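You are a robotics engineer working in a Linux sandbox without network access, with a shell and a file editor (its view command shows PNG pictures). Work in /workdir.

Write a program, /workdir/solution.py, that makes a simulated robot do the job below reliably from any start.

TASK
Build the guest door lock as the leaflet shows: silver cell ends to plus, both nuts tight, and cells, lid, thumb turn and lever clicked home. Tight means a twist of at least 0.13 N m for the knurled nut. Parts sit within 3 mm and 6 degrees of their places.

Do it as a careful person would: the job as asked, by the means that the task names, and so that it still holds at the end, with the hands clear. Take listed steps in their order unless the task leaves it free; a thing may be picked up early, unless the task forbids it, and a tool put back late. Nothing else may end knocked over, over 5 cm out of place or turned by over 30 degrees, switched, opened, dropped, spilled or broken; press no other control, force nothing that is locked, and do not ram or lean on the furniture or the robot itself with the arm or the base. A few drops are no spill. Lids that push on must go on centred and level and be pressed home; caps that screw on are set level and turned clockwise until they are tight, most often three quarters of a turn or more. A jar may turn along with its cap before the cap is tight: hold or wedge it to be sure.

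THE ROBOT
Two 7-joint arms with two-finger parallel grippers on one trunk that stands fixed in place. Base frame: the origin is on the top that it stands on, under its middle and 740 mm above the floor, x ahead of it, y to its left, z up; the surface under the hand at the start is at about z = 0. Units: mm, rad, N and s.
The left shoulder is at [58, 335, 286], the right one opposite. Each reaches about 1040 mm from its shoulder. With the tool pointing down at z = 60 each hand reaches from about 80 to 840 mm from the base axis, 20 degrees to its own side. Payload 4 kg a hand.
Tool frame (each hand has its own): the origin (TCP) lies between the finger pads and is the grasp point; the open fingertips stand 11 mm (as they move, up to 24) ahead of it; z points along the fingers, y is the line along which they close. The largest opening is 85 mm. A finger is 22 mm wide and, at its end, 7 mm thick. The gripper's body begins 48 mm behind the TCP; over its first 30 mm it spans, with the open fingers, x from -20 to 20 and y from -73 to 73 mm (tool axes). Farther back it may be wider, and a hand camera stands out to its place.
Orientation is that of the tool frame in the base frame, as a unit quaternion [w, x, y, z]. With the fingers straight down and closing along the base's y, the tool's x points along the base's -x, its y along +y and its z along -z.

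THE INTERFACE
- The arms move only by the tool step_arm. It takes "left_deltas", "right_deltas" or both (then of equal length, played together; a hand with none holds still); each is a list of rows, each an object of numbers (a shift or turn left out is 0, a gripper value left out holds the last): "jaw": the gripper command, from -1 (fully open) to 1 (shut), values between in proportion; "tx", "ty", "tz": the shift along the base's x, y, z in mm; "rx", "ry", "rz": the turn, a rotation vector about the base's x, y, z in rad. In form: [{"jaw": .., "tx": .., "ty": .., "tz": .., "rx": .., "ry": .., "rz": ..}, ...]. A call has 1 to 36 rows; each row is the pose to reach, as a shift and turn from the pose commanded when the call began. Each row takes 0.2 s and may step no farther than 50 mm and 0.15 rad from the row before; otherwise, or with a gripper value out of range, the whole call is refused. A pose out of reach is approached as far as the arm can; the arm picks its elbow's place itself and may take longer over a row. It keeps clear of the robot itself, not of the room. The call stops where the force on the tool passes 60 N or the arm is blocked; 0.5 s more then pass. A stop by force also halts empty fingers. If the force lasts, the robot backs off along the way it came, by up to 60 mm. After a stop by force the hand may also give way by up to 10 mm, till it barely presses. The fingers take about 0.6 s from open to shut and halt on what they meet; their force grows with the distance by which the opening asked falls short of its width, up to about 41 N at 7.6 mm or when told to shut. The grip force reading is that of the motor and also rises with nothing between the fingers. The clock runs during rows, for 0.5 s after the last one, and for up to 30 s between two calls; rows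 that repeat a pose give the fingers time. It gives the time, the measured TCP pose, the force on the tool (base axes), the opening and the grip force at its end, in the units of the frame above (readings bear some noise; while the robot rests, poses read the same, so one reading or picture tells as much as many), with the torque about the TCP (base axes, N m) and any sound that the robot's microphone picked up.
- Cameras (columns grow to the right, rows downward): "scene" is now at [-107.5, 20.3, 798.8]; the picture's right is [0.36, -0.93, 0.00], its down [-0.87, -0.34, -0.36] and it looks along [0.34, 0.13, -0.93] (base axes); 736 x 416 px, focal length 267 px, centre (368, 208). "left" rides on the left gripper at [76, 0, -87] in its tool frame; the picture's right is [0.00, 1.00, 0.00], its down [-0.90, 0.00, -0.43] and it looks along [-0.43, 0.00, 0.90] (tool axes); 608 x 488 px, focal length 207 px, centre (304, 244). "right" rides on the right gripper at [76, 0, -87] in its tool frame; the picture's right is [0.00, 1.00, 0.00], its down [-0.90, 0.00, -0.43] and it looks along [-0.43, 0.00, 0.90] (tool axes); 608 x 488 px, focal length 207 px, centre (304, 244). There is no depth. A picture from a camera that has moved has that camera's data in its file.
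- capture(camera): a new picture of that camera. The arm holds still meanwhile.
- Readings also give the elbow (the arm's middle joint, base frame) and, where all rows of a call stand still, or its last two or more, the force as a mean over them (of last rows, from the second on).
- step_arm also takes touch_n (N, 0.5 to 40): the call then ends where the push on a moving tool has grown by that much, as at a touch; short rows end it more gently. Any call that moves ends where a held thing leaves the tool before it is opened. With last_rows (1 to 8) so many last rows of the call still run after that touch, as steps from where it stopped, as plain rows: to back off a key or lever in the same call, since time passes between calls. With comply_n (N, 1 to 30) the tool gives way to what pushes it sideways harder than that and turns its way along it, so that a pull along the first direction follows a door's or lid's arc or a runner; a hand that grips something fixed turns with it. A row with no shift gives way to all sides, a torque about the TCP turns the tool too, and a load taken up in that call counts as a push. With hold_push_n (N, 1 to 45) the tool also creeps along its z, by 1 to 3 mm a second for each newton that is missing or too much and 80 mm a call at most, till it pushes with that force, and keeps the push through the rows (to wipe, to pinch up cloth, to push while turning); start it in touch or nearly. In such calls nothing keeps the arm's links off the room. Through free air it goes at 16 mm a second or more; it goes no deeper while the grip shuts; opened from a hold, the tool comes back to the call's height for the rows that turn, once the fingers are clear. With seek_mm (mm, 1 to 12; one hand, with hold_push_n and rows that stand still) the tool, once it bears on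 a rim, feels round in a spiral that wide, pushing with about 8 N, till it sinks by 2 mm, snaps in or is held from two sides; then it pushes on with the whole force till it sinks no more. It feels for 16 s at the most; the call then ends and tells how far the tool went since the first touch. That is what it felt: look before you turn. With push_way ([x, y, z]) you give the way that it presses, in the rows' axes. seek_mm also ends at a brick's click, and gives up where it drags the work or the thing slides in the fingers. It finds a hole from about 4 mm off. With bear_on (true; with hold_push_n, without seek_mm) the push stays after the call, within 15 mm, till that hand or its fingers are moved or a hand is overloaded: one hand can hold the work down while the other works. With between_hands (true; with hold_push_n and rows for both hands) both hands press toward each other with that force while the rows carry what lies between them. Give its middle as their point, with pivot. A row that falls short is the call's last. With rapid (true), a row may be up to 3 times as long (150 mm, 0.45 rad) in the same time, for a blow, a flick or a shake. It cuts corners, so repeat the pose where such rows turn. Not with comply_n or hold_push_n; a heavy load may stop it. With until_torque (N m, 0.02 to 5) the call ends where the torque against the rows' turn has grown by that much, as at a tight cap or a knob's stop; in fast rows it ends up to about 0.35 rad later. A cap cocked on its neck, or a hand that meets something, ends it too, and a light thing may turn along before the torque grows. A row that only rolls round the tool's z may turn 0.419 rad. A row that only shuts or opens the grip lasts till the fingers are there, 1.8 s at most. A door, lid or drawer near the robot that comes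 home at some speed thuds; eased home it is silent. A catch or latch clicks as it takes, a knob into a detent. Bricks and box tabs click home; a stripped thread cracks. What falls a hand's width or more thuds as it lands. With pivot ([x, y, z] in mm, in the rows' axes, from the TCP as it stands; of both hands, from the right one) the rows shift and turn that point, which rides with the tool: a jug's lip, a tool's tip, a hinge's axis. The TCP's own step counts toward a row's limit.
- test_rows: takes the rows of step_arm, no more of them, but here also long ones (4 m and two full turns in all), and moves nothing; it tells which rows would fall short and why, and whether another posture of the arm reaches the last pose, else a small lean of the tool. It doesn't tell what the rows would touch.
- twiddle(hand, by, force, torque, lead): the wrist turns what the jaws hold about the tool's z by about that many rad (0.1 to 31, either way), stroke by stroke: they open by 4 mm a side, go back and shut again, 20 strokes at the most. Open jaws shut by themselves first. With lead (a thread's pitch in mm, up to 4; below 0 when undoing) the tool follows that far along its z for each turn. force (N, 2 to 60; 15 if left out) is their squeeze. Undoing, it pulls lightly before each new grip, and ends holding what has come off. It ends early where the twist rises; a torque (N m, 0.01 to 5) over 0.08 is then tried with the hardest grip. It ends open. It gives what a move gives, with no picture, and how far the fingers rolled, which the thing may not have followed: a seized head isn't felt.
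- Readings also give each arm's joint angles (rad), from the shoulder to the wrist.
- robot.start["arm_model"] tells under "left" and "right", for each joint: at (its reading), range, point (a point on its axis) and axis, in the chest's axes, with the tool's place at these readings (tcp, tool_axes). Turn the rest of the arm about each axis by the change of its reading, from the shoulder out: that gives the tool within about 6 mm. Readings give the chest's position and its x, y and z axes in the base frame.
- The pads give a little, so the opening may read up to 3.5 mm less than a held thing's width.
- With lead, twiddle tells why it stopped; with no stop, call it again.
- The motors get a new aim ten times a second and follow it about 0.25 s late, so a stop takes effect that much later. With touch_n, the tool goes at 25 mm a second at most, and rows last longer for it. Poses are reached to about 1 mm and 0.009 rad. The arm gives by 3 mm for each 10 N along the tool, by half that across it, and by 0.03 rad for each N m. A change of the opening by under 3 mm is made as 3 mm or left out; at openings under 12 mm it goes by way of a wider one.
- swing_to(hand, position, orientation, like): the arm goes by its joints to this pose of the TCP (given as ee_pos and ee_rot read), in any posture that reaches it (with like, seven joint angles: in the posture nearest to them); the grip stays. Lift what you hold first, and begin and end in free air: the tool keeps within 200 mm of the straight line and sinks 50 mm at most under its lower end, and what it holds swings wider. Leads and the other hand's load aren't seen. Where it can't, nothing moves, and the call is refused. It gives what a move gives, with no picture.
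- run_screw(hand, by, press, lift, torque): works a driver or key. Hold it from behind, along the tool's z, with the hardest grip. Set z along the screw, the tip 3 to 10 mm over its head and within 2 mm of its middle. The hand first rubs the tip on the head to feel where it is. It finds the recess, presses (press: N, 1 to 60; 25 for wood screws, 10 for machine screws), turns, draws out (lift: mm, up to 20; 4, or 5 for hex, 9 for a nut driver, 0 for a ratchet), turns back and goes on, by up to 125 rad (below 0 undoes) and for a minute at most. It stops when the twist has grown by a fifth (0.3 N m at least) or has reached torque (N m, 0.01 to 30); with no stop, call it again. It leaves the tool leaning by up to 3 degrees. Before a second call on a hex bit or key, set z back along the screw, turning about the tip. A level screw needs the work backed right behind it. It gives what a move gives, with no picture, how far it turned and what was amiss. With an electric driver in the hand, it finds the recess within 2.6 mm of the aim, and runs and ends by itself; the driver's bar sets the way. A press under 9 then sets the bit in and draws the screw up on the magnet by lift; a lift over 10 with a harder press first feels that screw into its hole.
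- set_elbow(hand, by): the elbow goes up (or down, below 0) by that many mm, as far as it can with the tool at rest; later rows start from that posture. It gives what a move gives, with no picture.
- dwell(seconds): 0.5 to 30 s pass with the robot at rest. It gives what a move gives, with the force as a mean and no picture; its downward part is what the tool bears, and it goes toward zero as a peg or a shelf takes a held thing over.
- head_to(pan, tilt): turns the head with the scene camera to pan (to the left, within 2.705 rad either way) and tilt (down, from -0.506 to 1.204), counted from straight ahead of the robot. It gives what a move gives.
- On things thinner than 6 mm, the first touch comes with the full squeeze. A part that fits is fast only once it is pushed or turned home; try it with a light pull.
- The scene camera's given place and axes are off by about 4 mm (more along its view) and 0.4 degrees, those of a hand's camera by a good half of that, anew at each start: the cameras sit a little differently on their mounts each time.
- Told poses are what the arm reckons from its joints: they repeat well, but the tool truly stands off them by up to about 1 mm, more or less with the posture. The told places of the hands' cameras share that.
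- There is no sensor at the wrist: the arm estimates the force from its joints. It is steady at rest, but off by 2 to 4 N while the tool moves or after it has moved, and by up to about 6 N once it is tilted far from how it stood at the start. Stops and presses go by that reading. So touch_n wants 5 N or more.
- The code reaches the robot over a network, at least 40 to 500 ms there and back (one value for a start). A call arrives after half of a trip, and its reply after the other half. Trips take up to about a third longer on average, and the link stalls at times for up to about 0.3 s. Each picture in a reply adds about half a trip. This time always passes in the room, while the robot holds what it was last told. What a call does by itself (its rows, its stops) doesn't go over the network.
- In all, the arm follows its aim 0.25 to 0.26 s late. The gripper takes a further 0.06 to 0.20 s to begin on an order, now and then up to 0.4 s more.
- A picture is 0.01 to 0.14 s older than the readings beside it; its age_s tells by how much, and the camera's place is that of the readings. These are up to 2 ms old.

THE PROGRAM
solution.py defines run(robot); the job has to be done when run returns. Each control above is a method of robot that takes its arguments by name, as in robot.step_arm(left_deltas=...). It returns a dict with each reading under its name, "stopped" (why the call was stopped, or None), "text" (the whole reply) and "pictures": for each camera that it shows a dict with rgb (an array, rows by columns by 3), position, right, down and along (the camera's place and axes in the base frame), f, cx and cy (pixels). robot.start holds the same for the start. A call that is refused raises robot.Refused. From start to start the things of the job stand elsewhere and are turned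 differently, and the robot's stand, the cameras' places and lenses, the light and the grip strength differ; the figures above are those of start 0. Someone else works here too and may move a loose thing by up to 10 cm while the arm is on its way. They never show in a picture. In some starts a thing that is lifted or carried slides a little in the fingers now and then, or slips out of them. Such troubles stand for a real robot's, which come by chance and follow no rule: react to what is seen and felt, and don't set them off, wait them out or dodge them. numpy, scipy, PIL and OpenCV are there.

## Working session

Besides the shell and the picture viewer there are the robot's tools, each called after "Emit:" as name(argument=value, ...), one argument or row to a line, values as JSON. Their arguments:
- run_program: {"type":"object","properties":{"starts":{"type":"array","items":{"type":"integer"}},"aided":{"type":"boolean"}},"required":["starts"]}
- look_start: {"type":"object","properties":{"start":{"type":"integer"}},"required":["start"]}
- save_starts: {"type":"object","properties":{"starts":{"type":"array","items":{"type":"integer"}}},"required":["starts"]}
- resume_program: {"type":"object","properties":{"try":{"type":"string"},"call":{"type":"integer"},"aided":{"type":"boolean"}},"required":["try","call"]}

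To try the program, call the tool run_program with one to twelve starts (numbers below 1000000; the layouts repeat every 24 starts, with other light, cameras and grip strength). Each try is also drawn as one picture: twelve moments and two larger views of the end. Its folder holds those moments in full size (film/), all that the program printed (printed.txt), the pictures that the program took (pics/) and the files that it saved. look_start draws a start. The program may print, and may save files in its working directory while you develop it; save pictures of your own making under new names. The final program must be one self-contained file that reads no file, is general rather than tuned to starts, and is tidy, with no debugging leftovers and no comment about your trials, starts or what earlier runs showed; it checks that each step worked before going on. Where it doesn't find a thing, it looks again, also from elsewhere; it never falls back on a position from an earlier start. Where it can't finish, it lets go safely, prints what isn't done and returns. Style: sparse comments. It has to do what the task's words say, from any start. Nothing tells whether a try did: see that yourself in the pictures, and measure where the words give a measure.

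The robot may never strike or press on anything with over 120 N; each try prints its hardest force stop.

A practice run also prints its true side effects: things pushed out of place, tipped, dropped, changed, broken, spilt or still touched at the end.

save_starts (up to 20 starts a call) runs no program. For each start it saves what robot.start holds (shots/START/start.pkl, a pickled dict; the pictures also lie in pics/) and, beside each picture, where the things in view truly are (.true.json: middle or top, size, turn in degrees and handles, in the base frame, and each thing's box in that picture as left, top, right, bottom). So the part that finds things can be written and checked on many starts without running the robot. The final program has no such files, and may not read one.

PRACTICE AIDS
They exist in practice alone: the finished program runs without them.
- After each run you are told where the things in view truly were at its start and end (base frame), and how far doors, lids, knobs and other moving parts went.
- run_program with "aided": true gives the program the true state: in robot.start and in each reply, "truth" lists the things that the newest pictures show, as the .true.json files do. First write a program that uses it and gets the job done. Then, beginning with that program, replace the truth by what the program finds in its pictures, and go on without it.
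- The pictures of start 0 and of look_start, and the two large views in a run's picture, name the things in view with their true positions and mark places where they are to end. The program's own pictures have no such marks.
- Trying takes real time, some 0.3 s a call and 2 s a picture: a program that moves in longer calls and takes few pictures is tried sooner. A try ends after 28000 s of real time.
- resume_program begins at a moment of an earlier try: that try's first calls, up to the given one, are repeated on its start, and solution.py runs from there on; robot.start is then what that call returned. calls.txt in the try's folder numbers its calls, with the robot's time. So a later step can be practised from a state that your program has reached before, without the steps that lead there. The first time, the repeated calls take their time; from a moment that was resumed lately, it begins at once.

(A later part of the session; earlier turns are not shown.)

```bash
cd /workdir; ls; ls src dev runs; wc -l src/*.py dev/*.py; cat runs/010_start0/trace.txt 2>/dev/null | cut -c1-260 | head -150; ls runs/010_start0
```

```text
__pycache__
dev
pics
runs
shots
solution.py
src
start0
dev:
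aid.py
ba.py
base.py
build.sh
hook.py
lay.py
leaf.py
lib.py
offline.py
p
show.py
state.py
t1.py
t_survey.py
t_up.py

runs:
002_start1
003_start0
004_start0
005_start0
006_start0
007_start10
007_start4
008_start8
009_start0
010_start0

src:
a_geom.py
b_shape.py
c2_grip.py
c_models.py
d_view.py
g_arm.py
h_plan.py
k_bench.py
   72 src/a_geom.py
  137 src/b_shape.py
   24 src/c2_grip.py
   75 src/c_models.py
  191 src/d_view.py
  175 src/g_arm.py
  124 src/h_plan.py
  276 src/k_bench.py
   34 dev/aid.py
   31 dev/ba.py
   33 dev/base.py
   37 dev/hook.py
   13 dev/lay.py
    5 dev/leaf.py
   93 dev/lib.py
   13 dev/offline.py
   34 dev/show.py
   40 dev/state.py
    5 dev/t1.py
   44 dev/t_survey.py
    4 dev/t_up.py
 1460 total
## door [295.34  49.96] -89.99820894902726 0.7399728204346623 [-0.86  0.57  0.78  4.19 -1.21 -1.02] [-1.43 -2.14  1.43  1.54  1.66 -4.28]
== state 0 at call 0
## plan cassette left 1.0 lean 0.00 54 [413.   304.    28.38]
1 t164.8 swing l  p[413.1, 304.2, 209.6] F[0.7, -1.0, -0.8] w85.1 g0.1 ey327.2 
2 t166.6 step_ l  p[412.7, 304.1, 75.6] F[1.7, -0.3, -0.5] w54.3 g0.2 ey320.0 
3 capture left #0
## take cassette left support 0.63 [-0.61 -0.96 -0.16  0.    0.    0.01]
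4 t167.8 step_ l  p[414.0, 304.5, 40.0] F[0.1, 0.2, 0.6] w54.3 g0.1 ey316.0 
5 t169.0 step_ l {'touch_n': 9} p[412.9, 304.5, 28.8] F[0.7, -1.1, 0.4] w54.3 g0.1 ey315.0 
##   at [-0.69  0.46 -0.58  0.   -0.    0.  ] None
6 t170.7 step_ l  p[412.9, 305.0, 28.9] F[0.8, -1.5, 0.8] w40.0 g40.3 ey315.1 
##   width 40.0 40
7 t171.8 step_ l  p[414.0, 305.1, 54.0] F[0.9, 0.4, -1.9] w40.0 g40.9 ey316.8 
8 t173.3 step_ l  p[413.2, 305.5, 209.9] F[1.7, 0.4, -2.2] w40.0 g40.3 ey327.0 
9 t176.2 swing l  p[332.4, 181.4, 211.3] F[1.4, -0.6, -0.6] w0.0 g31.2 ey306.9 heard: thud | stopped (left hand): the held thing left the tool; the commanded pose is now the measured one
## TROUBLE stopped (left hand): the held thing left the tool; the commanded pose is now the measured one
10 t178.2 step_ l  p[332.3, 181.5, 211.1] F[1.1, -0.6, -0.5] w85.1 g0.1 ey306.9 
11 capture left #1
## [{'name': 'spring cassette', 'centre': [277.0, 157.0, 75.0], 'size': [40.0, 40.0, 14.0], 'yaw': 154.0, 'tilt': 166, 'foot_top_z': [62.0, 89.0]}]
## plan cassette left 2.0 lean 0.00 54 [277.   157.    92.08]
12 t187.1 swing l  p[277.3, 156.4, 210.0] F[0.3, 0.5, -0.2] w85.1 g0.1 ey317.0 
13 t188.7 step_ l  p[276.6, 157.9, 121.3] F[1.1, -0.3, 0.1] w54.3 g0.1 ey270.0 
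14 capture left #2
## take cassette left support 0.24 [-6.82  0.95  0.09  0.    0.    0.04]
## TROUBLE the cassette is not where it was
15 t190.7 step_ l  p[276.6, 157.7, 209.9] F[1.1, -0.6, -1.3] w85.1 g0.0 ey320.0 
16 capture left #3
## [{'name': 'spring cassette', 'centre': [277.0, 157.0, 75.0], 'size': [40.0, 40.0, 14.0], 'yaw': 154.0, 'tilt': 166, 'foot_top_z': [62.0, 89.0]}]
## plan cassette left 2.0 lean 0.00 54 [277.   157.    92.08]
17 t192.5 step_ l  p[277.5, 156.7, 209.8] F[0.4, -0.9, -1.2] w85.1 g0.1 ey319.2 
18 t194.1 step_ l  p[276.7, 157.7, 121.8] F[0.3, -0.6, -0.2] w54.3 g0.0 ey269.9 
19 capture left #4
## take cassette left support 0.23 [-6.92  1.06  0.08  0.    0.    0.05]
## TROUBLE the cassette is not where it was
20 t196.2 step_ l  p[276.2, 157.6, 209.6] F[1.2, -0.6, -0.5] w85.1 g0.0 ey319.8 
21 capture left #5
## [{'name': 'spring cassette', 'centre': [277.0, 157.0, 75.0], 'size': [40.0, 40.0, 14.0], 'yaw': 154.0, 'tilt': 166, 'foot_top_z': [62.0, 89.0]}]
== state 1 at call 21
## plan board right 2.1 lean 0.00 33.6 [112.   153.    31.02]
22 t200.7 swing l  p[526.3, 235.7, 649.1] F[1.9, -1.2, -2.6] w85.1 g0.0 ey327.1 
23 t213.1 swing r  p[112.3, 153.0, 209.8] F[1.0, 1.8, -1.4] w85.1 g0.1 ey-131.0 
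24 t214.9 step_ r  p[111.9, 153.1, 78.8] F[0.5, -0.1, 0.1] w33.6 g0.0 ey-66.9 
25 capture right #6
## take board right support 0.72 [ 0.86  0.2   0.01 -0.    0.    0.  ]
26 t216.1 step_ r  p[112.7, 153.9, 42.1] F[0.1, 0.5, -0.9] w33.6 g0.0 ey-46.0 
27 t217.3 step_ r {'touch_n': 9} p[111.8, 153.4, 30.3] F[-0.4, 1.4, -0.1] w33.6 g0.2 ey-40.1 
##   at [ 0.74  0.23  0.73 -0.    0.   -0.01] None
28 t218.9 step_ r  p[111.8, 153.4, 30.5] F[-0.3, 1.5, 0.2] w19.9 g41.1 ey-40.1 
##   width 19.9 19.6
29 t220.1 step_ r  p[112.3, 153.3, 55.7] F[-0.6, 1.4, -0.4] w19.9 g40.6 ey-53.9 
30 t222.3 step_ r  p[110.9, 153.1, 210.1] F[-1.1, 1.2, -0.7] w19.9 g40.8 ey-129.9 
31 t229.3 swing r  p[294.9, 71.4, 209.6] F[0.6, 0.7, -0.8] w19.9 g41.2 ey-174.0 
32 t231.1 step_ r  p[295.4, 71.0, 118.2] F[-0.3, 0.1, 0.2] w19.9 g40.7 ey-135.1 
33 capture right #7
##   hand off [ 0.99 -0.19  0.53  0.64 -1.81 -0.99]
##   in hand [-0.3  -0.05  0.3   0.11  0.26 -0.07] support 0.62
34 t232.2 step_ r  p[295.7, 70.7, 114.1] F[-0.3, -0.3, -1.0] w19.9 g40.1 ey-133.0 
35 t233.2 step_ r  p[295.8, 69.7, 107.9] F[0.0, 1.7, 0.3] w19.9 g40.5 ey-131.1 
##   over [ 0.25 -0.83  8.58]
36 t235.1 step_ r {'touch_n': 6} p[296.0, 70.9, 99.6] F[0.2, -0.3, -0.8] w19.9 g40.7 ey-124.7 stopped in row 5 (right hand): the force on the tool changed by as much as was asked; the commanded pose now lies on the row's line, as far along as the tool got
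##   touch [0.45 0.37 0.28] [ 0.2 -0.3 -0.8]
37 t237.7 step_ r {'hold_push_n': 12, 'push_way': [np.float64(-0.0), np.float64(-0.0), np.float64(-1.0)]} p[296.0, 70.8, 99.5] F[-0.8, -4.6, 12.6] w19.9 g40.5 ey-127.1 
##   push [0.45 0.27 0.18] [-0.8 -4.6 12.6]
38 t239.7 step_ r  p[295.9, 70.8, 99.5] F[-0.3, 0.0, -0.3] w24.9 g0.1 ey-127.1 
39 t240.7 step_ r  p[295.8, 70.6, 107.4] F[0.0, 0.1, 0.2] w24.9 g0.0 ey-129.1 
40 t241.9 step_ r  p[295.5, 71.0, 132.9] F[1.6, 0.1, -1.4] w59.6 g0.1 ey-142.1 
41 capture right #8
##   hand off [ 0.74 -0.26  0.73  0.08 -1.84 -0.3 ]
##   seated [-0.18  0.28 -0.31 -0.13 -0.02  0.19] support 0.80
== state 2 at call 41
## plan spindle left 0.7 lean 0.00 22 [477.  405.   84.7]
42 t243.3 step_ r  p[295.5, 70.9, 210.6] F[0.0, 0.1, 0.6] w59.9 g0.1 ey-175.0 
43 t246.4 swing r  p[526.1, -235.9, 649.5] F[-1.1, 1.9, -0.1] w59.6 g0.1 ey-326.0 
44 t249.4 swing l  p[476.8, 405.2, 210.0] F[1.1, -1.0, 1.3] w85.1 g0.0 ey360.1 
45 t251.0 step_ l  p[477.3, 405.2, 125.4] F[0.9, -0.1, -0.6] w22.1 g0.1 ey367.2 
46 capture left #9
## take spindle left support 0.57 [-1.9   0.3  -0.   -0.   -0.    0.09]
47 t252.0 step_ l  p[477.2, 406.3, 106.2] F[0.9, -1.3, 0.1] w22.1 g0.1 ey366.0 
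48 t253.8 step_ l {'touch_n': 9} p[477.8, 406.8, 84.5] F[0.4, -1.4, 0.0] w22.1 g0.0 ey368.0 
##   at [-0.1   0.38  0.2  -0.   -0.    0.  ] None
49 t255.4 step_ l  p[477.8, 406.8, 84.6] F[-0.1, -1.3, 0.3] w8.1 g40.5 ey368.0 
##   width 8.1 8
50 t256.6 step_ l  p[478.0, 407.1, 109.9] F[1.1, -1.1, -1.6] w8.1 g40.7 ey363.9 
51 t258.0 step_ l  p[477.1, 407.4, 210.7] F[1.0, -0.8, -1.4] w8.1 g40.9 ey354.2 
52 t265.5 swing l  p[295.1, 151.4, 210.1] F[1.3, 0.3, -1.4] w8.1 g41.2 ey310.2 
53 t266.9 step_ l  p[295.6, 152.2, 170.7] F[0.4, -0.4, -1.5] w8.1 g41.3 ey292.8 
54 capture left #10
##   hand off [ 0.1  -0.05  0.01  0.09 -0.07 -0.74]
##   in hand [-0.18 -0.   -0.12  0.11  0.45 -0.  ] support 0.44
55 t268.1 step_ l  p[294.8, 150.4, 164.1] F[0.4, 0.1, 0.3] w8.1 g41.0 ey287.9 
56 t268.9 step_ l  p[295.8, 151.2, 159.9] F[0.5, -0.2, 0.5] w8.1 g40.2 ey285.0 
##   over [ 0.49 -0.02 41.41]
57 t270.1 step_ l {'touch_n': 6} p[295.7, 150.9, 157.2] F[0.4, -0.7, 0.3] w8.1 g40.9 ey284.0 stopped in row 3 (left hand): the force on the tool changed by as much as was asked; the commanded pose now lies on the row's line, as far along as the tool got
##   touch [ 0.39 -0.32 38.71] [ 0.4 -0.7  0.3]
58 t272.7 step_ l {'hold_push_n': 12, 'push_way': [np.float64(-0.0), np.float64(-0.0), np.float64(-1.0)]} p[297.0, 150.5, 156.6] F[0.8, -0.9, 11.7] w8.1 g41.1 ey283.0 
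##   push [ 1.69 -0.72 38.11] [ 0.8 -0.9 11.7]
59 t274.6 step_ l  p[296.9, 150.5, 156.7] F[0.4, -1.0, -0.2] w12.9 g0.1 ey283.0 
60 t275.6 step_ l  p[296.0, 151.4, 167.0] F[0.3, -0.3, -1.2] w12.9 g0.1 ey289.0 
61 t276.8 step_ l  p[295.5, 151.7, 191.9] F[0.5, 0.3, -1.6] w60.5 g0.0 ey302.2 
62 capture left #11
##   hand off [ 0.02 -0.15  0.45  0.53  1.45 -0.89]
##   seated [-0.37  0.77  0.8  -0.65 -0.64  0.04] support 0.13
== state 3 at call 62
## plan tailpiece left 0.0 lean 0.00 20 [474.   355.    72.62]
63 t277.8 step_ l  p[295.3, 151.9, 210.6] F[-0.2, -0.8, -2.2] w60.5 g0.0 ey310.0 
64 t285.4 swing l  p[474.3, 354.7, 209.8] F[0.0, -1.2, -0.7] w60.5 g0.0 ey343.1 
65 t287.0 step_ l  p[473.6, 355.3, 111.7] F[0.9, 0.9, 0.1] w20.4 g0.0 ey344.9 
66 capture left #12
## take tailpiece left support 0.52 [-6.07  0.73 -0.   -0.    0.    0.  ]
67 t288.2 step_ l  p[475.0, 361.4, 92.3] F[0.2, -0.6, 0.2] w20.4 g0.1 ey348.1 
68 t289.8 step_ l {'touch_n': 9} p[474.8, 360.4, 72.5] F[0.9, 0.4, 0.6] w20.4 g0.1 ey350.9 
##   at [-0.63 -0.22  0.12 -0.   -0.01 -0.  ] None
69 t291.4 step_ l  p[474.7, 360.4, 72.6] F[0.8, -0.1, 0.2] w5.9 g39.0 ey352.1 
##   width 5.9 6
70 t292.6 step_ l  p[474.8, 360.4, 97.8] F[-0.6, 0.3, -1.7] w5.9 g39.7 ey350.0 
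71 t293.8 step_ l  p[474.9, 360.7, 210.4] F[0.6, -1.1, -2.2] w5.9 g39.2 ey348.0 
72 t301.1 swing l  p[295.0, 108.2, 210.3] F[0.9, -0.6, -0.9] w5.9 g39.6 ey291.0 
73 t302.7 step_ l  p[295.9, 107.8, 144.4] F[1.4, -0.3, -0.1] w5.9 g39.0 ey255.9 
74 capture left #13
##   hand off [-0.03  0.33  0.12  0.53 -0.49  1.63]
##   in hand [ 0.03 -0.05  0.33  0.12 -0.43 -0.  ] support 0.57
75 t303.9 step_ l  p[295.6, 107.9, 139.0] F[1.0, -0.7, 0.4] w5.9 g39.7 ey255.0 
76 t304.7 step_ l  p[295.6, 108.1, 134.2] F[1.1, -0.3, 0.9] w5.9 g39.2 ey250.1 
##   over [-0.04 -0.03 23.15]
77 t306.0 step_ l {'touch_n': 6} p[295.2, 108.6, 131.6] F[0.6, -0.9, 0.7] w5.9 g39.2 ey249.0 stopped in row 3 (left hand): the force on the tool changed by as much as was asked; the commanded pose now lies on the row's line, as far along as the tool got
##   touch [-0.44  0.47 20.55] [ 0.6 -0.9  0.7]
78 t308.6 step_ l {'hold_push_n': 12, 'push_way': [np.float64(-0.0), np.float64(-0.0), np.float64(-1.0)]} p[295.7, 107.7, 131.3] F[-0.1, -0.5, 11.6] w5.9 g40.1 ey248.1 
##   push [ 0.06 -0.43 20.25] [-0.1 -0.5 11.6]
79 t310.7 step_ l  p[295.8, 107.6, 131.4] F[0.7, -0.4, -1.0] w10.9 g0.0 ey248.1 
80 t311.7 step_ l  p[295.0, 108.1, 141.3] F[0.0, -1.4, -1.0] w10.9 g0.1 ey255.0 
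81 t313.4 step_ l  p[295.2, 108.0, 166.3] F[0.5, -0.1, -1.7] w60.8 g0.1 ey269.0 
82 capture left #14
##   hand off [-0.06  0.12  0.48  1.45  0.97  0.48]
##   seated [ 0.14 -0.08  0.3   0.08  0.03 -0.01] support 0.18
== state 4 at call 82
## plan holder right 5.2 lean 0.26 58 [216.09 417.49  27.87]
83 t315.3 step_ l  p[294.7, 108.6, 210.2] F[0.5, -0.5, -0.8] w60.8 g0.0 ey291.0 
84 t319.1 swing l  p[526.4, 235.5, 648.9] F[1.0, -1.9, -1.5] w60.8 g0.1 ey326.9 
85 t323.3 swing r  p[216.6, 417.9, 210.1] F[-1.3, 0.5, 0.3] w59.6 g0.1 ey31.8 
86 t325.1 step_ r  p[216.0, 416.4, 73.7] F[0.2, -0.1, -0.2] w59.6 g0.1 ey40.9 
87 capture right #15
## take holder right support 0.63 [ 0.08 -1.13 -0.23  0.   -0.    0.  ]
88 t326.4 step_ r  p[216.9, 418.6, 38.1] F[-2.0, 0.3, 1.9] w59.6 g0.2 ey47.9 
89 t327.6 step_ r {'touch_n': 9} p[217.3, 416.9, 27.7] F[-0.1, 0.2, 0.4] w59.6 g0.1 ey49.1 
##   at [-0.57  0.11 -0.22 -0.   -0.   -0.  ] None
90 t329.4 step_ r  p[217.7, 417.1, 28.2] F[-1.4, 0.4, 0.2] w44.5 g40.8 ey48.8 
##   width 44.5 44
91 t330.6 step_ r  p[217.6, 416.8, 53.4] F[-0.9, 0.1, -0.3] w44.5 g40.9 ey44.0 
92 t332.7 step_ r  p[216.7, 417.8, 209.2] F[-0.5, 0.4, -0.4] w44.5 g40.1 ey28.0 
93 t341.7 swing r  p[295.3, -41.9, 209.8] F[0.4, -0.4, -0.7] w44.0 g39.7 ey-189.0 
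calls.txt
film
film.png
log.pkl
pics
printed.txt
solution.py
state_0.pkl
state_1.pkl
state_2.pkl
state_3.pkl
state_4.pkl
state_5.pkl
trace.txt
```

```bash
cd /workdir; cat src/a_geom.py src/b_shape.py src/c_models.py src/c2_grip.py
```

```text
"""Builds the guest door lock. Lengths are in mm; poses are 4 x 4 matrices in the base frame."""
import functools
import itertools
from collections import namedtuple
from types import SimpleNamespace

import cv2
import numpy as np
from numpy import pi, radians
from numpy.linalg import inv, norm
from scipy.ndimage import maximum_filter, uniform_filter1d
from scipy.spatial.distance import cdist
from scipy.spatial.transform import Rotation

# ---------------------------------------------------------------- geometry

UP = np.array([0.0, 0.0, 1.0])


def turn(x=0.0, y=0.0, z=0.0):
    pose = np.eye(4)
    pose[:3, :3] = cv2.Rodrigues(np.array([x, y, z], float))[0]
    return pose


def shift(x=0.0, y=0.0, z=0.0):
    pose = np.eye(4)
    pose[:3, 3] = x, y, z
    return pose


def flat(x, y, z, yaw):
    return shift(x, y, z) @ turn(z=yaw)


def apply(pose, points):
    return np.asarray(points, float) @ pose[:3, :3].T + pose[:3, 3]


def rotvec(pose):
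    return Rotation.from_matrix(pose[:3, :3]).as_rotvec()


def twist(step):
    return shift(*step[:3]) @ turn(*step[3:])


def untwist(pose):
    return np.r_[pose[:3, 3], rotvec(pose)]


def yaw_of(pose):
    return np.arctan2(pose[1, 0], pose[0, 0])


def wrap(angle, period=2 * pi):
    return (angle + period / 2) % period - period / 2


def unit(v):
    return v / (norm(v) + 1e-12)


def raised(pose, dz):
    return shift(z=dz) @ pose


def angle_between(a, b):
    return norm(rotvec(a @ inv(b)))


DOWN = turn(y=pi)

# ---------------------------------------------------------------- shapes

# A box, or with an axis a cylinder. Its edges count in a fit with the weight "trust".
Solid = namedtuple('Solid', 'lo hi stuff axis trust')


def box(x, y, z, stuff, axis=None, trust=1.0):
    """A span is (from, to) or a half width."""
    spans = np.array([s if np.ndim(s) else (-s, s) for s in (x, y, z)], float)
    return Solid(spans.min(1), spans.max(1), stuff, axis, trust)


def post(x, y, radius, z, stuff, trust=1.0):
    return box((x - radius, x + radius), (y - radius, y + radius), z, stuff, 2, trust)


def on(z):
    """The span of a mark on a face at height z."""
    return z, z + 0.05


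class Shape:
    def __init__(self, solids, spacing=1.5):
        self.solids = solids
        self.spacing = spacing
        self.lo = np.array([s.lo for s in solids])
        self.hi = np.array([s.hi for s in solids])
        self.stuff = np.array([STUFFS.index(s.stuff) for s in solids])
        self.bulky = (self.hi - self.lo).min(1) > 0.1
        self.low, self.high = self.lo.min(0), self.hi.max(0)
        self.middle, self.radius = (self.low + self.high) / 2, norm(self.high - self.low) / 2

    def cast(self, eye, rays):
        """For unit rays from the eye: how far they go, and the solid and face they meet."""
        best, met = np.full(len(rays), np.inf), np.zeros(len(rays), int)
        faces = np.zeros(len(rays), int)
        rays = np.where(np.abs(rays) < 1e-9, 1e-9, rays)
        for i, s in enumerate(self.solids):
            a, b = (s.lo - eye) / rays, (s.hi - eye) / rays
            enter, leave = np.minimum(a, b), np.maximum(a, b).min(1)
            face, enter = enter.argmax(1), enter.max(1)
            if s.axis is not None:
                across = [k for k in range(3) if k != s.axis]
                start, way = (eye - (s.lo + s.hi) / 2)[across], rays[:, across]
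                radius = (s.hi - s.lo)[across].mean() / 2 - 0.01
                a, b = (way ** 2).sum(1), way @ start
                gap = b * b - a * (start @ start - radius ** 2)
                root = np.sqrt(np.maximum(gap, 0))
                face = np.where((-b - root) / a > enter, 3, face)
                enter = np.maximum(enter, (-b - root) / a)
                leave = np.where(gap > 0, np.minimum(leave, (root - b) / a), -np.inf)
            hit = (enter < leave) & (enter > 0) & (enter < best)
            best[hit], met[hit], faces[hit] = enter[hit], i, face[hit]
        return best, met, faces

    def edges(self, eye):
        """Points on the edges and outlines, with their directions, solids and edge numbers."""
        found = []
        for i, s in enumerate(self.solids):
            if not s.trust:
                continue
            size, unit = s.hi - s.lo, np.eye(3)
            ends = [(1,) if size[k] < 0.1 else (0, 1) for k in range(3)]
            lines = []
            if s.axis is None:
                for k in range(3):
                    u, v = (k + 1) % 3, (k + 2) % 3
                    lines += [(k, a * unit[u] + b * unit[v]) for a in ends[u] for b in ends[v]]
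            else:
                k, u, v = s.axis, (s.axis + 1) % 3, (s.axis + 2) % 3
                angles = np.linspace(0, 2 * pi, max(12, int(pi * size[u] / self.spacing)), False)
                cos, sin = np.cos(angles)[:, None], np.sin(angles)[:, None]
                ring = (1 + cos) / 2 * unit[u] + (1 + sin) / 2 * unit[v]
                found += [(s.lo + (ring + a * unit[k]) * size, cos * unit[v] - sin * unit[u], i)
                          for a in ends[k]]
                off = eye - (s.lo + s.hi) / 2
                spread = np.arccos(min(1.0, size[u] / 2 / (np.hypot(off[u], off[v]) + 1e-9)))
                for a in np.arctan2(off[v], off[u]) + np.array([-spread, spread]):
                    lines.append((k, (1 + np.cos(a)) / 2 * unit[u] + (1 + np.sin(a)) / 2 * unit[v]))
            for k, corner in lines:
                if size[k] > 2.5:
                    count = int(np.clip(size[k] / self.spacing, 2, 50))
                    along = np.linspace(1, size[k] - 1, count)[:, None] * unit[k]
                    found.append((s.lo + corner * size + along, np.tile(unit[k], (count, 1)), i))
        counts = [len(f[0]) for f in found]
        return (np.vstack([f[0] for f in found]), np.vstack([f[1] for f in found]),
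                np.repeat([f[2] for f in found], counts), np.repeat(np.arange(len(found)), counts))

    def skin(self):
        """Points on the surface, closer together on small solids."""
        found = []
        for s in itertools.compress(self.solids, self.bulky):
            half = (s.hi - s.lo) / 2
            spacing = np.clip(np.median(half) / 2.2, 3, 10)
            grid = np.meshgrid(*[np.linspace(-1, 1, int(2 * h / spacing) + 2) for h in half])
            points = np.stack(grid, -1).reshape(-1, 3)
            points = points[np.abs(points).max(1) == 1]
            if s.axis is not None:
                across = [k for k in range(3) if k != s.axis]
                points[:, across] /= np.maximum(norm(points[:, across], axis=1), 1)[:, None]
            found.append(s.lo + (1 + points) * half)
        points = np.vstack(found)
        return points[self.distance(points) > -0.3]

    def distance(self, points):
        """How far the points are from the shape; below 0 inside it."""
        best = np.full(len(points), np.inf)
        for s in itertools.compress(self.solids, self.bulky):
            off, half = np.abs(points - (s.lo + s.hi) / 2), (s.hi - s.lo) / 2
            if s.axis is None:
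                out = off - half
            else:
                u, v = (s.axis + 1) % 3, (s.axis + 2) % 3
                out = np.c_[np.hypot(off[:, u], off[:, v]) - half[u], off[:, s.axis] - half[s.axis]]
            best = np.minimum(best, norm(np.maximum(out, 0), axis=1) + np.minimum(out.max(1), 0))
        return best


class Thing:
    def __init__(self, kind, pose, shape=None):
        self.kind, self.pose, self.shape = kind, pose, shape or SHAPES[kind]

    @property
    def middle(self):
        return apply(self.pose, self.shape.middle)

    @property
    def skin(self):
        return apply(self.pose, self.shape.skin)

    def gap(self, points, enough=15.0):
        """The least distance from the points, as far as it is under enough."""
        local = apply(inv(self.pose), points)
        local = local[((local > self.shape.low - enough) & (local < self.shape.high + enough)).all(1)]
        return min(enough, self.shape.distance(local).min()) if len(local) else enough

# ---------------------------------------------------------------- the kit
# Each thing's origin lies under its middle. The door's x runs towards the cells, its y towards its label.

STUFFS = ['table', 'door', 'wood', 'brass', 'steel', 'black', 'grey', 'green', 'blue', 'red', 'white']
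TOP, PLATE, COVER_TOP = 60.0, 64.0, 90.0
SPINDLE_X, TAILPIECE_X, STUD_XS = -101.4, -57.4, (-140.5, 15.6)
SIGNS = (-1, 1)
SHAPES = {
    'door': Shape([
        box(185, (-60, 70), (16, TOP), 'door'),
        box(151.4, 24, (TOP, PLATE), 'steel'),
        box((91.7, 148.3), (41.7, 58.3), on(TOP), 'white'),
        *[box((s * 132, s * 168), (-80, 90), (0, 16), 'wood', trust=0) for s in SIGNS],
        box((-113, -89), (-68, -60), (30, 46), 'brass', trust=0),
        box((SPINDLE_X - 24, SPINDLE_X + 24), 24, (PLATE, 68), 'steel', trust=0),
        *[box((48, 138), (s * 22.5, s * 24), (PLATE, 67.5), 'steel', trust=0) for s in SIGNS],
        *[post(x, y, 3.45, (PLATE, 68), 'brass') for x, y in ((-36.4, 14), (-36.4, -14), (-4.4, 7), (-4.4, -14))],
        *[post(x, y, 1.5, (68, 73), 'brass', 0) for x, y in ((-36.4, -14), (-4.4, 7))],
        *[post(x, 0, 3.9, (PLATE, 83.3), 'steel') for x in STUD_XS],
        *[post(x, 0, 2.3, (83.3, 95), 'steel', 0.3) for x in STUD_XS],
    ]),
    'cassette': Shape([
        box(20, 20, (0, 12), 'grey'),
        post(0, 0, 13, (12, 14), 'brass'),
        box(5.7, 5.7, on(14), 'black', trust=0.2),
    ]),
    'board': Shape([
        box(22, 21, (0, 1.5), 'green'),
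        box(8.9, 9.8, (1.5, 12.6), 'steel'),
        box((-6, 11.6), (14.4, 18.8), (1.5, 5), 'white'),
        *[box((x - 3, x + 3), (y - 2.5, y + 2.5), (1.5, 2.6), 'black', trust=0.7)
          for x, y in ((-17, 10), (-17, 0), (0, -16), (15, -8))],
    ]),
    'block': Shape([box(75, 20, (0, 26), 'wood')]),
    'spindle': Shape([box(4, 4, (0, 70), 'steel')]),
    'tailpiece': Shape([box(3, 3, (0, 56), 'brass')]),
    'holder': Shape([
        box((-53.5, 58.5), 22, (0, 2.4), 'black'),
        *[box((2.5 + s * 54.2, 2.5 + s * 56), 22, (2.4, 13.6), 'black') for s in SIGNS],
        *[box((-51.7, 56.7), (s * 19.8, s * 22), (2.4, 11.4), 'black') for s in SIGNS],
        box((1.5, 3.5), 19.8, (2.4, 13.4), 'black', trust=0.5),
        box((-51.7, 56.7), 3, (2.4, 10.2), 'black', trust=0.5),
        box((-58.5, -53.5), 6, (0, 6.5), 'red'),
    ]),
    'cell': Shape([
        box((-25, 12), 7, (0, 14), 'blue', 0),
        box((12, 25), 7, (0, 14), 'steel', 0),
    ]),
    'cell rest': Shape([box(66, 20, (0, 9), 'wood')]),
    'cover': Shape([
        box(91.5, 28, (0, 26), 'brass'),
        *[post(x, 0, radius, on(26), 'black') for x, radius in ((-76.7, 2.7), (-38.4, 6.9), (5.6, 5.4), (79.3, 2.9))],
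    ]),
    'nut': Shape([
        post(0, 0, 8.9, (0, 11.5), 'steel'),
        post(0, 0, 7.6, (11.5, 13.3), 'steel', 0.3),
    ], spacing=0.8),
    'lid': Shape([box(62.7, 27.8, (0, 26), 'grey')]),
    'thumb turn': Shape([
        post(0, 0, 11.8, (0, 6), 'brass'),
        box(17, 6.1, (6, 20.8), 'brass'),
        box(15.8, 4.8, (20.8, 22), 'brass', trust=0.3),
    ]),
    'lever': Shape([
        post(0, 0, 12.8, (0, 44.6), 'brass'),
        box(9.8, (5, 113), (35, 42.4), 'brass'),
        box(6.3, (5, 115), (32.2, 44.7), 'brass'),
    ]),
    'lever rest': Shape([
        box(20, 67, (0, 8), 'wood'),
        box(12, (53.5, 66.5), (8, 40), 'wood'),
        box(3, (-49.5, -43.5), (8, 20), 'steel'),
    ]),
}


def tip_reach(opening):
    """How far the fingertips stand ahead of the TCP."""
    return float(np.interp(opening, [0, 8, 21, 42, 64, 85], [24.4, 24.7, 24.5, 22.6, 18.3, 11.2]))


@functools.cache
def gripper(opening):
    half, tip = opening / 2, tip_reach(opening)
    solids = [box(20, 42, (-103, -48), 'black', trust=0),
              box((-55, -20), 18, (-125, -85), 'black', trust=0),
              box((60, 99), 18, (-135, -88), 'black', trust=0),
              box((-45, 85), 50, (-178, -133), 'white', trust=0),
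              post(0, 0, 40, (-135, -100), 'black', 0),
              post(0, 0, 46, (-310, -178), 'white', 0)]
    for s in SIGNS:
        solids += [box(11, (s * half, s * (half + 6.7)), (tip - 37.5, tip), 'black'),
                   box(9, (s * (half + 6), s * (half + 13)), (tip - 40, tip - 6), 'black', trust=0),
                   box(14.5, (s * (half + 1), s * (half + 20)), (tip - 50, tip - 36), 'black', trust=0),
                   box(14.5, (s * (half + 10), s * (half + 35)), (tip - 62, tip - 44), 'black', trust=0),
                   box(19.5, (s * (half / 2 + 1), s * (half / 2 + 47)), (-62, tip - 56), 'black', trust=0),
                   box(19.5, (s * 10, s * 72), (-90, -55), 'black', trust=0)]
    return Shape(solids)
```

```bash
cd /workdir; cat src/d_view.py src/g_arm.py
```

```text
# ---------------------------------------------------------------- pictures

MOUNT = shift(75.8, 0, -86.8) @ turn(y=-np.arcsin(0.43)) @ turn(z=pi / 2)


class View:
    def __init__(self, picture, arm=None):
        self.arm = arm
        self.f, self.centre = picture['f'], np.array([picture['cx'], picture['cy']]) - 0.5
        self.rgb = cv2.GaussianBlur(picture['rgb'][..., :3].astype(np.float32), (0, 0), 0.6)
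        self.size = np.array(self.rgb.shape[1::-1])
        self.told = np.eye(4)
        self.told[:3] = np.array([picture[k] for k in ('right', 'down', 'along', 'position')]).T
        self.hand = Thing('hand', arm.tool, gripper(round(arm.opening, 1))) if arm else None

    @property
    def pose(self):
        return self.hand.pose @ self.arm.camera.pose if self.arm else self.told

    def project(self, points):
        local = apply(inv(self.pose), points)
        depth = np.maximum(local[..., 2:], 1e-3)
        return self.centre + self.f * local[..., :2] / depth, depth[..., 0]

    def rays(self, pixels):
        rays = np.c_[(pixels - self.centre) / self.f, np.ones(len(pixels))] @ self.pose[:3, :3].T
        return rays / norm(rays, axis=1)[:, None]

    def inside(self, pixels, border=3):
        return ((pixels > border) & (pixels < self.size - 1 - border)).all(-1)

    def cast(self, pixels, things):
        """What the things should show at these pixels: range, stuff and a number for the face."""
        eye, rays = self.pose[:3, 3], self.rays(pixels)
        best = np.where(rays[:, 2] < 0, eye[2] / np.maximum(-rays[:, 2], 1e-6), 1e6)
        stuff, label = np.zeros(len(rays), int), np.full(len(rays), -1)
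        for n, thing in enumerate(things):
            off = thing.middle - eye
            near = np.flatnonzero(off @ off - (rays @ off) ** 2 < thing.shape.radius ** 2)
            if len(near):
                back = inv(thing.pose)
                far, met, face = thing.shape.cast(apply(back, eye), rays[near] @ back[:3, :3].T)
                hit = far < best[near]
                near = near[hit]
                best[near], stuff[near] = far[hit], thing.shape.stuff[met[hit]]
                label[near] = n * 1000 + stuff[near] * 4 + face[hit]
        return best, stuff, label

    def across(self, points, ways):
        """Pixels of edge points, the edges' normals in the picture, and pixels per mm along the edge."""
        pixels = self.project(points)[0]
        along = (self.project(points + 0.1 * ways)[0] - pixels) * 10
        length = norm(along, axis=1) + 1e-9
        return pixels, np.c_[-along[:, 1], along[:, 0]] / length[:, None], length


def sample(image, pixels):
    pixels = pixels.astype(np.float32)
    return cv2.remap(image, pixels[..., 0], pixels[..., 1], cv2.INTER_LINEAR, borderMode=cv2.BORDER_REPLICATE)


class Outline:
    """The edges of a thing that a view should show."""

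    def __init__(self, thing, view, others):
        self.thing, self.view = thing, view
        eye = view.pose[:3, 3]
        points, ways, solid, edge = thing.shape.edges(apply(inv(thing.pose), eye))
        world = apply(thing.pose, points)
        pixels, normal, length = view.across(world, ways @ thing.pose[:3, :3].T)
        keep = np.flatnonzero(view.inside(pixels) & (length > 0.15))
        pixels, normal = pixels[keep], normal[keep]
        things = [thing] + [t for t in others + ([view.hand] if view.arm else []) if t is not thing]
        probes = pixels + np.array([0, -0.3, 0.3, -2, 2])[:, None, None] * normal
        far, stuff, label = (a.reshape(5, -1) for a in view.cast(probes.reshape(-1, 2), things))
        reach = norm(world[keep] - eye, axis=1)
        seen = (far[0] > reach - 0.5) & ((label[1] != label[2]) | (np.abs(far[1] - far[2]) > 3))
        seen &= ((label[3:] // 1000 <= 0) | (far[3:] > reach - 3)).all(0)
        lone = (label[1] == label[3]) & (label[2] == label[4])
        weight = np.array([s.trust for s in thing.shape.solids], float)[solid[keep]]
        weight *= np.where(lone, 1, 0.15) * np.where(stuff[1] == stuff[2], 0.4, 1)
        weight *= np.where(world[keep, 2] < 0.7, 0.3, 1) * np.minimum(1, length[keep] * thing.shape.spacing / 1.5)
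        keep = keep[seen]
        self.points, self.ways, self.solid, self.edge = points[keep], ways[keep], solid[keep], edge[keep]
        self.weight, self.sides = weight[seen], stuff[1:3, seen]

    def profile(self, reach):
        """The points, the edge strength every half pixel to either side of them, and their pixels per mm."""
        view, pose = self.view, self.thing.pose
        world = apply(pose, self.points)
        pixels, normal, _ = view.across(world, self.ways @ pose[:3, :3].T)
        steps = np.arange(-reach - 1, reach + 1.01, 0.5)
        colours = sample(view.rgb, pixels[:, None] + steps[:, None] * normal[:, None])
        slope = colours[:, 2:] - colours[:, :-2]
        for lag in SIGNS:
            slope = slope + 0.5 * np.roll(slope, lag, 0) * (np.roll(self.edge, lag) == self.edge)[:, None, None]
        camera = view.pose
        depth = (world - camera[:3, 3]) @ camera[:3, 2]
        gain = np.c_[normal * view.f, -((pixels - view.centre) * normal).sum(1)] / depth[:, None]
        return world, norm(slope, axis=2) / 2.25, gain @ camera[:3, :3].T

    def measure(self, reach):
        """The points, how far off the best edge within reach is and how clear, and their pixels per mm."""
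        world, strength, gain = self.profile(reach)
        left, mid, right = strength[:, :-2], strength[:, 1:-1], strength[:, 2:]
        steps = np.arange(-reach, reach + 0.01, 0.5)
        merit = (mid >= left) * (mid > right) * mid / (mid + 25) / (1 + (steps / reach) ** 2 * 2)
        rows, best = np.arange(len(mid)), merit.argmax(1)
        left, mid, right = left[rows, best], mid[rows, best], right[rows, best]
        offset = steps[best] + 0.25 * np.clip((right - left) / (2 * mid - left - right + 1e-6), -1, 1)
        return world, offset, (merit[rows, best] > 0) * mid ** 2 / (mid ** 2 + 100), gain


def jacobian(frame, points, gain):
    """Pixel offsets per twist of the points in that frame."""
    axes = frame[:3, :3]
    return np.c_[gain @ axes, np.cross(points - frame[:3, 3], gain) @ axes]


def robust(offset, reach):
    return 1 / (1 + (offset / (0.5 * reach - 0.25)) ** 2) ** 2


# A freedom in a fit: the mover's pose may twist in the frame, by about sigma along and about each axis.
Play = namedtuple('Play', 'mover frame sigma')


def play(mover, frame, along, about):
    return Play(mover, frame, np.r_[np.broadcast_to(along, 3), np.broadcast_to(about, 3)] + 1e-6)


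def fit(things, views, others, plays, reaches=(4, 3, 2, 1.5, 1.5)):
    """Moves things, hands and cameras until the things' edges lie on those in the pictures."""
    firsts = [p.mover.pose for p in plays]
    sigma = np.concatenate([p.sigma for p in plays])
    state = np.zeros(len(sigma))
    for count, reach in enumerate(reaches):
        if count % 2 == 0:
            outlines = [Outline(t, v, things + others) for v in views for t in things
                        if t.kind != 'hand' or t is v.hand]
        matrix, vector = np.diag(sigma ** -2), -state / sigma ** 2
        for outline in outlines:
            if len(outline.points) < 3:
                continue
            view = outline.view
            world, offset, clear, gain = outline.measure(reach)
            slopes = np.zeros((len(world), len(sigma)))
            for k, (mover, frame, _) in enumerate(plays):
                sign = (mover is outline.thing) - (mover is view.hand)
                if view.arm and mover is view.arm.camera:
                    sign, frame = -1, view.hand.pose @ frame
                if sign:
                    slopes[:, 6 * k:6 * k + 6] = sign * jacobian(frame, world, gain)
            weight = outline.weight * clear * robust(offset, reach) / 0.5 ** 2
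            matrix += slopes.T @ (slopes * weight[:, None])
            vector += slopes.T @ (weight * offset)
        state += np.linalg.solve(matrix, vector)
        for (mover, frame, _), first, step in zip(plays, firsts, state.reshape(-1, 6)):
            mover.pose = frame @ twist(step) @ inv(frame) @ first
    return state.reshape(-1, 6)


def sweep(thing, views, others, frame, spans, count=13):
    """Tries the thing on a grid of twists in the frame and leaves it where its edges fit best."""
    axes = [np.linspace(-s, s, count) if s else [0.0] for s in spans]
    grid = np.array(list(itertools.product(*axes)))
    score = np.zeros(len(grid))
    for view in views:
        outline = Outline(thing, view, others)
        if len(outline.points) < 3:
            continue
        world, strength, gain = outline.profile(24)
        merit = uniform_filter1d(strength ** 2 / (strength ** 2 + 150), 3, axis=1)
        rows = np.arange(0, len(world), len(world) // 400 + 1)
        at = np.rint(2 * grid @ jacobian(frame, world, gain)[rows].T).astype(int) + merit.shape[1] // 2
        score += merit[rows, np.clip(at, 0, merit.shape[1] - 1)] @ outline.weight[rows]
    score *= 1 - 0.03 * ((grid / np.maximum(spans, 1e-9)) ** 2).sum(1)
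    thing.pose = frame @ twist(grid[score.argmax()]) @ inv(frame) @ thing.pose


def edge_support(thing, views, others):
    """The share of the thing's edges that the views show where they should be."""
    found = expected = 0.0
    for view in views:
        outline = Outline(thing, view, others)
        if len(outline.points) >= 3:
            _, offset, clear, _ = outline.measure(2)
            found += outline.weight @ (clear * robust(offset, 3))
            expected += outline.weight.sum()
    return found / (expected + 3)

# ---------------------------------------------------------------- arms

UPPER_ARM, FOREARM, WRIST_TO_TCP = 421.0, 314.5, 309.5
TRAVEL_Z = 210.0
SWIVELS = sorted(np.linspace(-1.2, 1.2, 13), key=abs)
MAST = np.linspace((0, 0, 0), (-110, 0, 830), 22)


class Trouble(Exception):
    """A step did not work out."""


def between(a, b, part):
    step = np.r_[b[:3, 3] - a[:3, 3], rotvec(b @ inv(a))] * part
    pose = turn(*step[3:]) @ a
    pose[:3, 3] = a[:3, 3] + step[:3]
    return pose


def aloft(tool):
    return raised(tool, max(0.0, TRAVEL_Z - tool[2, 3]))


def lean(tool):
    return np.arccos(np.clip(-tool[2, 2], -1, 1))


def along_links(points):
    return np.vstack([np.linspace(a, b, 10) for a, b in zip(points, points[1:])])


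class Arm:
    def __init__(self, bench, side):
        self.bench, self.side = bench, side
        self.sign = 1 if side == 'left' else -1
        model = bench.robot.start['arm_model'][side]
        self.shoulder = np.array(bench.reading['chest position']) + [*model['point'][0][:2], model['point'][1][2]]
        self.limits = np.array(model['range'])
        self.signs = np.array([-self.sign, 1, self.sign, 1, self.sign, 1, self.sign])
        self.flange = np.eye(4)
        self.flange[:3, :3] = self.chain(self.joints)[1][:3, :3].T @ self.tool[:3, :3]
        self.camera = SimpleNamespace(pose=MOUNT)
        self.parked = False
        self.load = self.hold = None
        self.heard = ''

    def read(self, name):
        return np.array(self.bench.reading[f'{self.side}_{name}'], float)

    @property
    def tool(self):
        pose = shift(*self.read('ee_pos'))
        pose[:3, :3] = Rotation.from_quat(np.roll(self.read('ee_rot'), -1)).as_matrix()
        return pose

    @property
    def joints(self):
        return self.read('joint angles')

    @property
    def opening(self):
        return float(self.read('opening'))

    def chain(self, joints):
        """Shoulder, elbow, wrist and TCP at these joint angles, and the tool's pose."""
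        q = joints * self.signs
        pose, points = shift(*self.shoulder), [self.shoulder]
        for k, length in enumerate((UPPER_ARM, FOREARM, WRIST_TO_TCP)):
            pose = pose @ turn(z=q[2 * k]) @ turn(y=q[2 * k + 1]) @ shift(z=length)
            points.append(pose[:3, 3])
        return np.array(points), pose @ turn(z=q[6]) @ self.flange

    def span(self, tool):
        return norm(tool[:3, 3] - WRIST_TO_TCP * tool[:3, 2] - self.shoulder)

    def solve(self, tool, swivel):
        """Joint angles for a pose, with the elbow swung by that angle from its highest place."""
        wrist = tool[:3, 3] - WRIST_TO_TCP * tool[:3, 2] - self.shoulder
        span, way = np.clip(norm(wrist), 200, 734), unit(wrist)
        along = (UPPER_ARM ** 2 - FOREARM ** 2 + span ** 2) / (2 * span)
        side = unit(np.cross(UP, way))
        out = np.cos(swivel) * np.cross(way, side) + np.sin(swivel) * side
        elbow = along * way + np.sqrt(UPPER_ARM ** 2 - along ** 2) * out
        frame, q = np.eye(4), []
        for k, link in enumerate((elbow, wrist - elbow, tool[:3, 2])):
            x, y, z = unit(link) @ frame[:3, :3]
            roll, bend = np.arctan2(y, x), np.arccos(np.clip(z, -1, 1))
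            if k == 0 and abs(bend) < 0.02:
                roll = np.arctan2(way[1], way[0])
            if k != 1 and np.cos(roll - (np.arctan2(way[1], way[0]) if k == 0 else 0)) < -0.3:
                roll, bend = wrap(roll + pi), -bend
            frame = frame @ turn(z=roll) @ turn(y=bend)
            q += [roll, bend]
        return np.r_[q, yaw_of(inv(frame) @ tool @ inv(self.flange))] * self.signs

    def allows(self, joints):
        """Within the joints' ranges, clear of the mast, and the elbow no farther out than shoulder or wrist."""
        slack = np.minimum(joints - self.limits[:, 0], self.limits[:, 1] - joints)
        if (slack < [0.2, 0.1, 0.2, 0.02, 0.2, 0.08, 0.25]).any():
            return False
        points = self.chain(joints)[0]
        shoulder, elbow, wrist, _ = self.sign * points[:, 1]
        return elbow < max(shoulder, wrist) + 2 and cdist(along_links(points)[:-3], MAST).min() > 100

    def posture(self, *tools):
        """Joint angles for the first pose, with a swivel that suits all of them, and how awkward that is."""
        spans = [self.span(tool) for tool in tools]
        slack = min(min(spans) - 250, 724 - max(spans))
        if slack > 0:
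            for swivel in SWIVELS:
                if all(self.allows(self.solve(tool, swivel)) for tool in tools):
                    joints = self.solve(tools[0], swivel)
                    return joints, max(0, 1 - slack / 40) + swivel ** 2 + max(0, abs(joints[6]) - 2.2)
        return None, np.inf

    def call(self, name, **args):
        reply = self.bench.reading = getattr(self.bench.robot, name)(**args)
        self.heard += reply['text']
        self.parked = False
        if self.load:
            self.load.pose = self.tool @ self.hold
        return reply['stopped']

    def rows(self, poses, opening=None, **options):
        """Runs through the poses, one to a row. Returns why it stopped, if it did."""
        start, stopped = self.tool, None
        while poses and not stopped:
            batch, poses, rows = poses[:36], poses[36:], []
            for pose in batch:
                step = np.r_[pose[:3, 3] - start[:3, 3], rotvec(pose @ inv(start))]
                rows.append(dict(zip(('tx', 'ty', 'tz', 'rx', 'ry', 'rz'), map(float, step))))
                if opening is not None:
                    rows[-1]['jaw'] = float(np.clip(1 - opening / 42.5, -1, 1))
            stopped = self.call('step_arm', **{self.side + '_deltas': rows}, **options)
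            start = batch[-1]
        return stopped

    def move(self, *goals, step=40.0, rest=0, opening=None, **options):
        poses, start = [], self.tool
        for goal in goals:
            length = max(norm(goal[:3, 3] - start[:3, 3]) / step, angle_between(goal, start) / 0.13)
            count = max(1, int(np.ceil(length)))
            poses += [between(start, goal, (k + 1) / count) for k in range(count)]
            start = goal
        return self.rows(poses + [start] * rest, opening, **options)

    def set_jaws(self, opening):
        return self.rows([self.tool] * 3, opening)

    def push(self, force, seconds, way=-UP, **options):
        return self.rows([self.tool] * int(seconds / 0.2), hold_push_n=force, push_way=list(way), **options)

    def swing(self, tool, joints):
        quaternion = np.roll(Rotation.from_matrix(tool[:3, :3]).as_quat(), 1)
        return self.call('swing_to', hand=self.side, position=tool[:3, 3].tolist(),
                         orientation=quaternion.tolist(), like=joints.tolist())

    def rise(self):
        if self.tool[2, 3] < TRAVEL_Z - 5:
            return self.move(aloft(self.tool))
        return None

    def park(self):
        """Goes up high over its own base, where the other arm passes under it."""
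        if not self.parked:
            self.rise()
            joints = np.array([-0.2 * self.sign, 0.08, 0, 0.85, 0, 1.55, 0]) * self.signs
            joints[6] = np.clip(self.joints[6], -1.6, 1.6)
            if self.swing(self.chain(joints)[1], joints):
                raise Trouble(f'the {self.side} arm was stopped on its way up')
            self.parked = True

    def look(self):
        return View(self.bench.robot.capture(camera=self.side)['pictures'][self.side], self)
```

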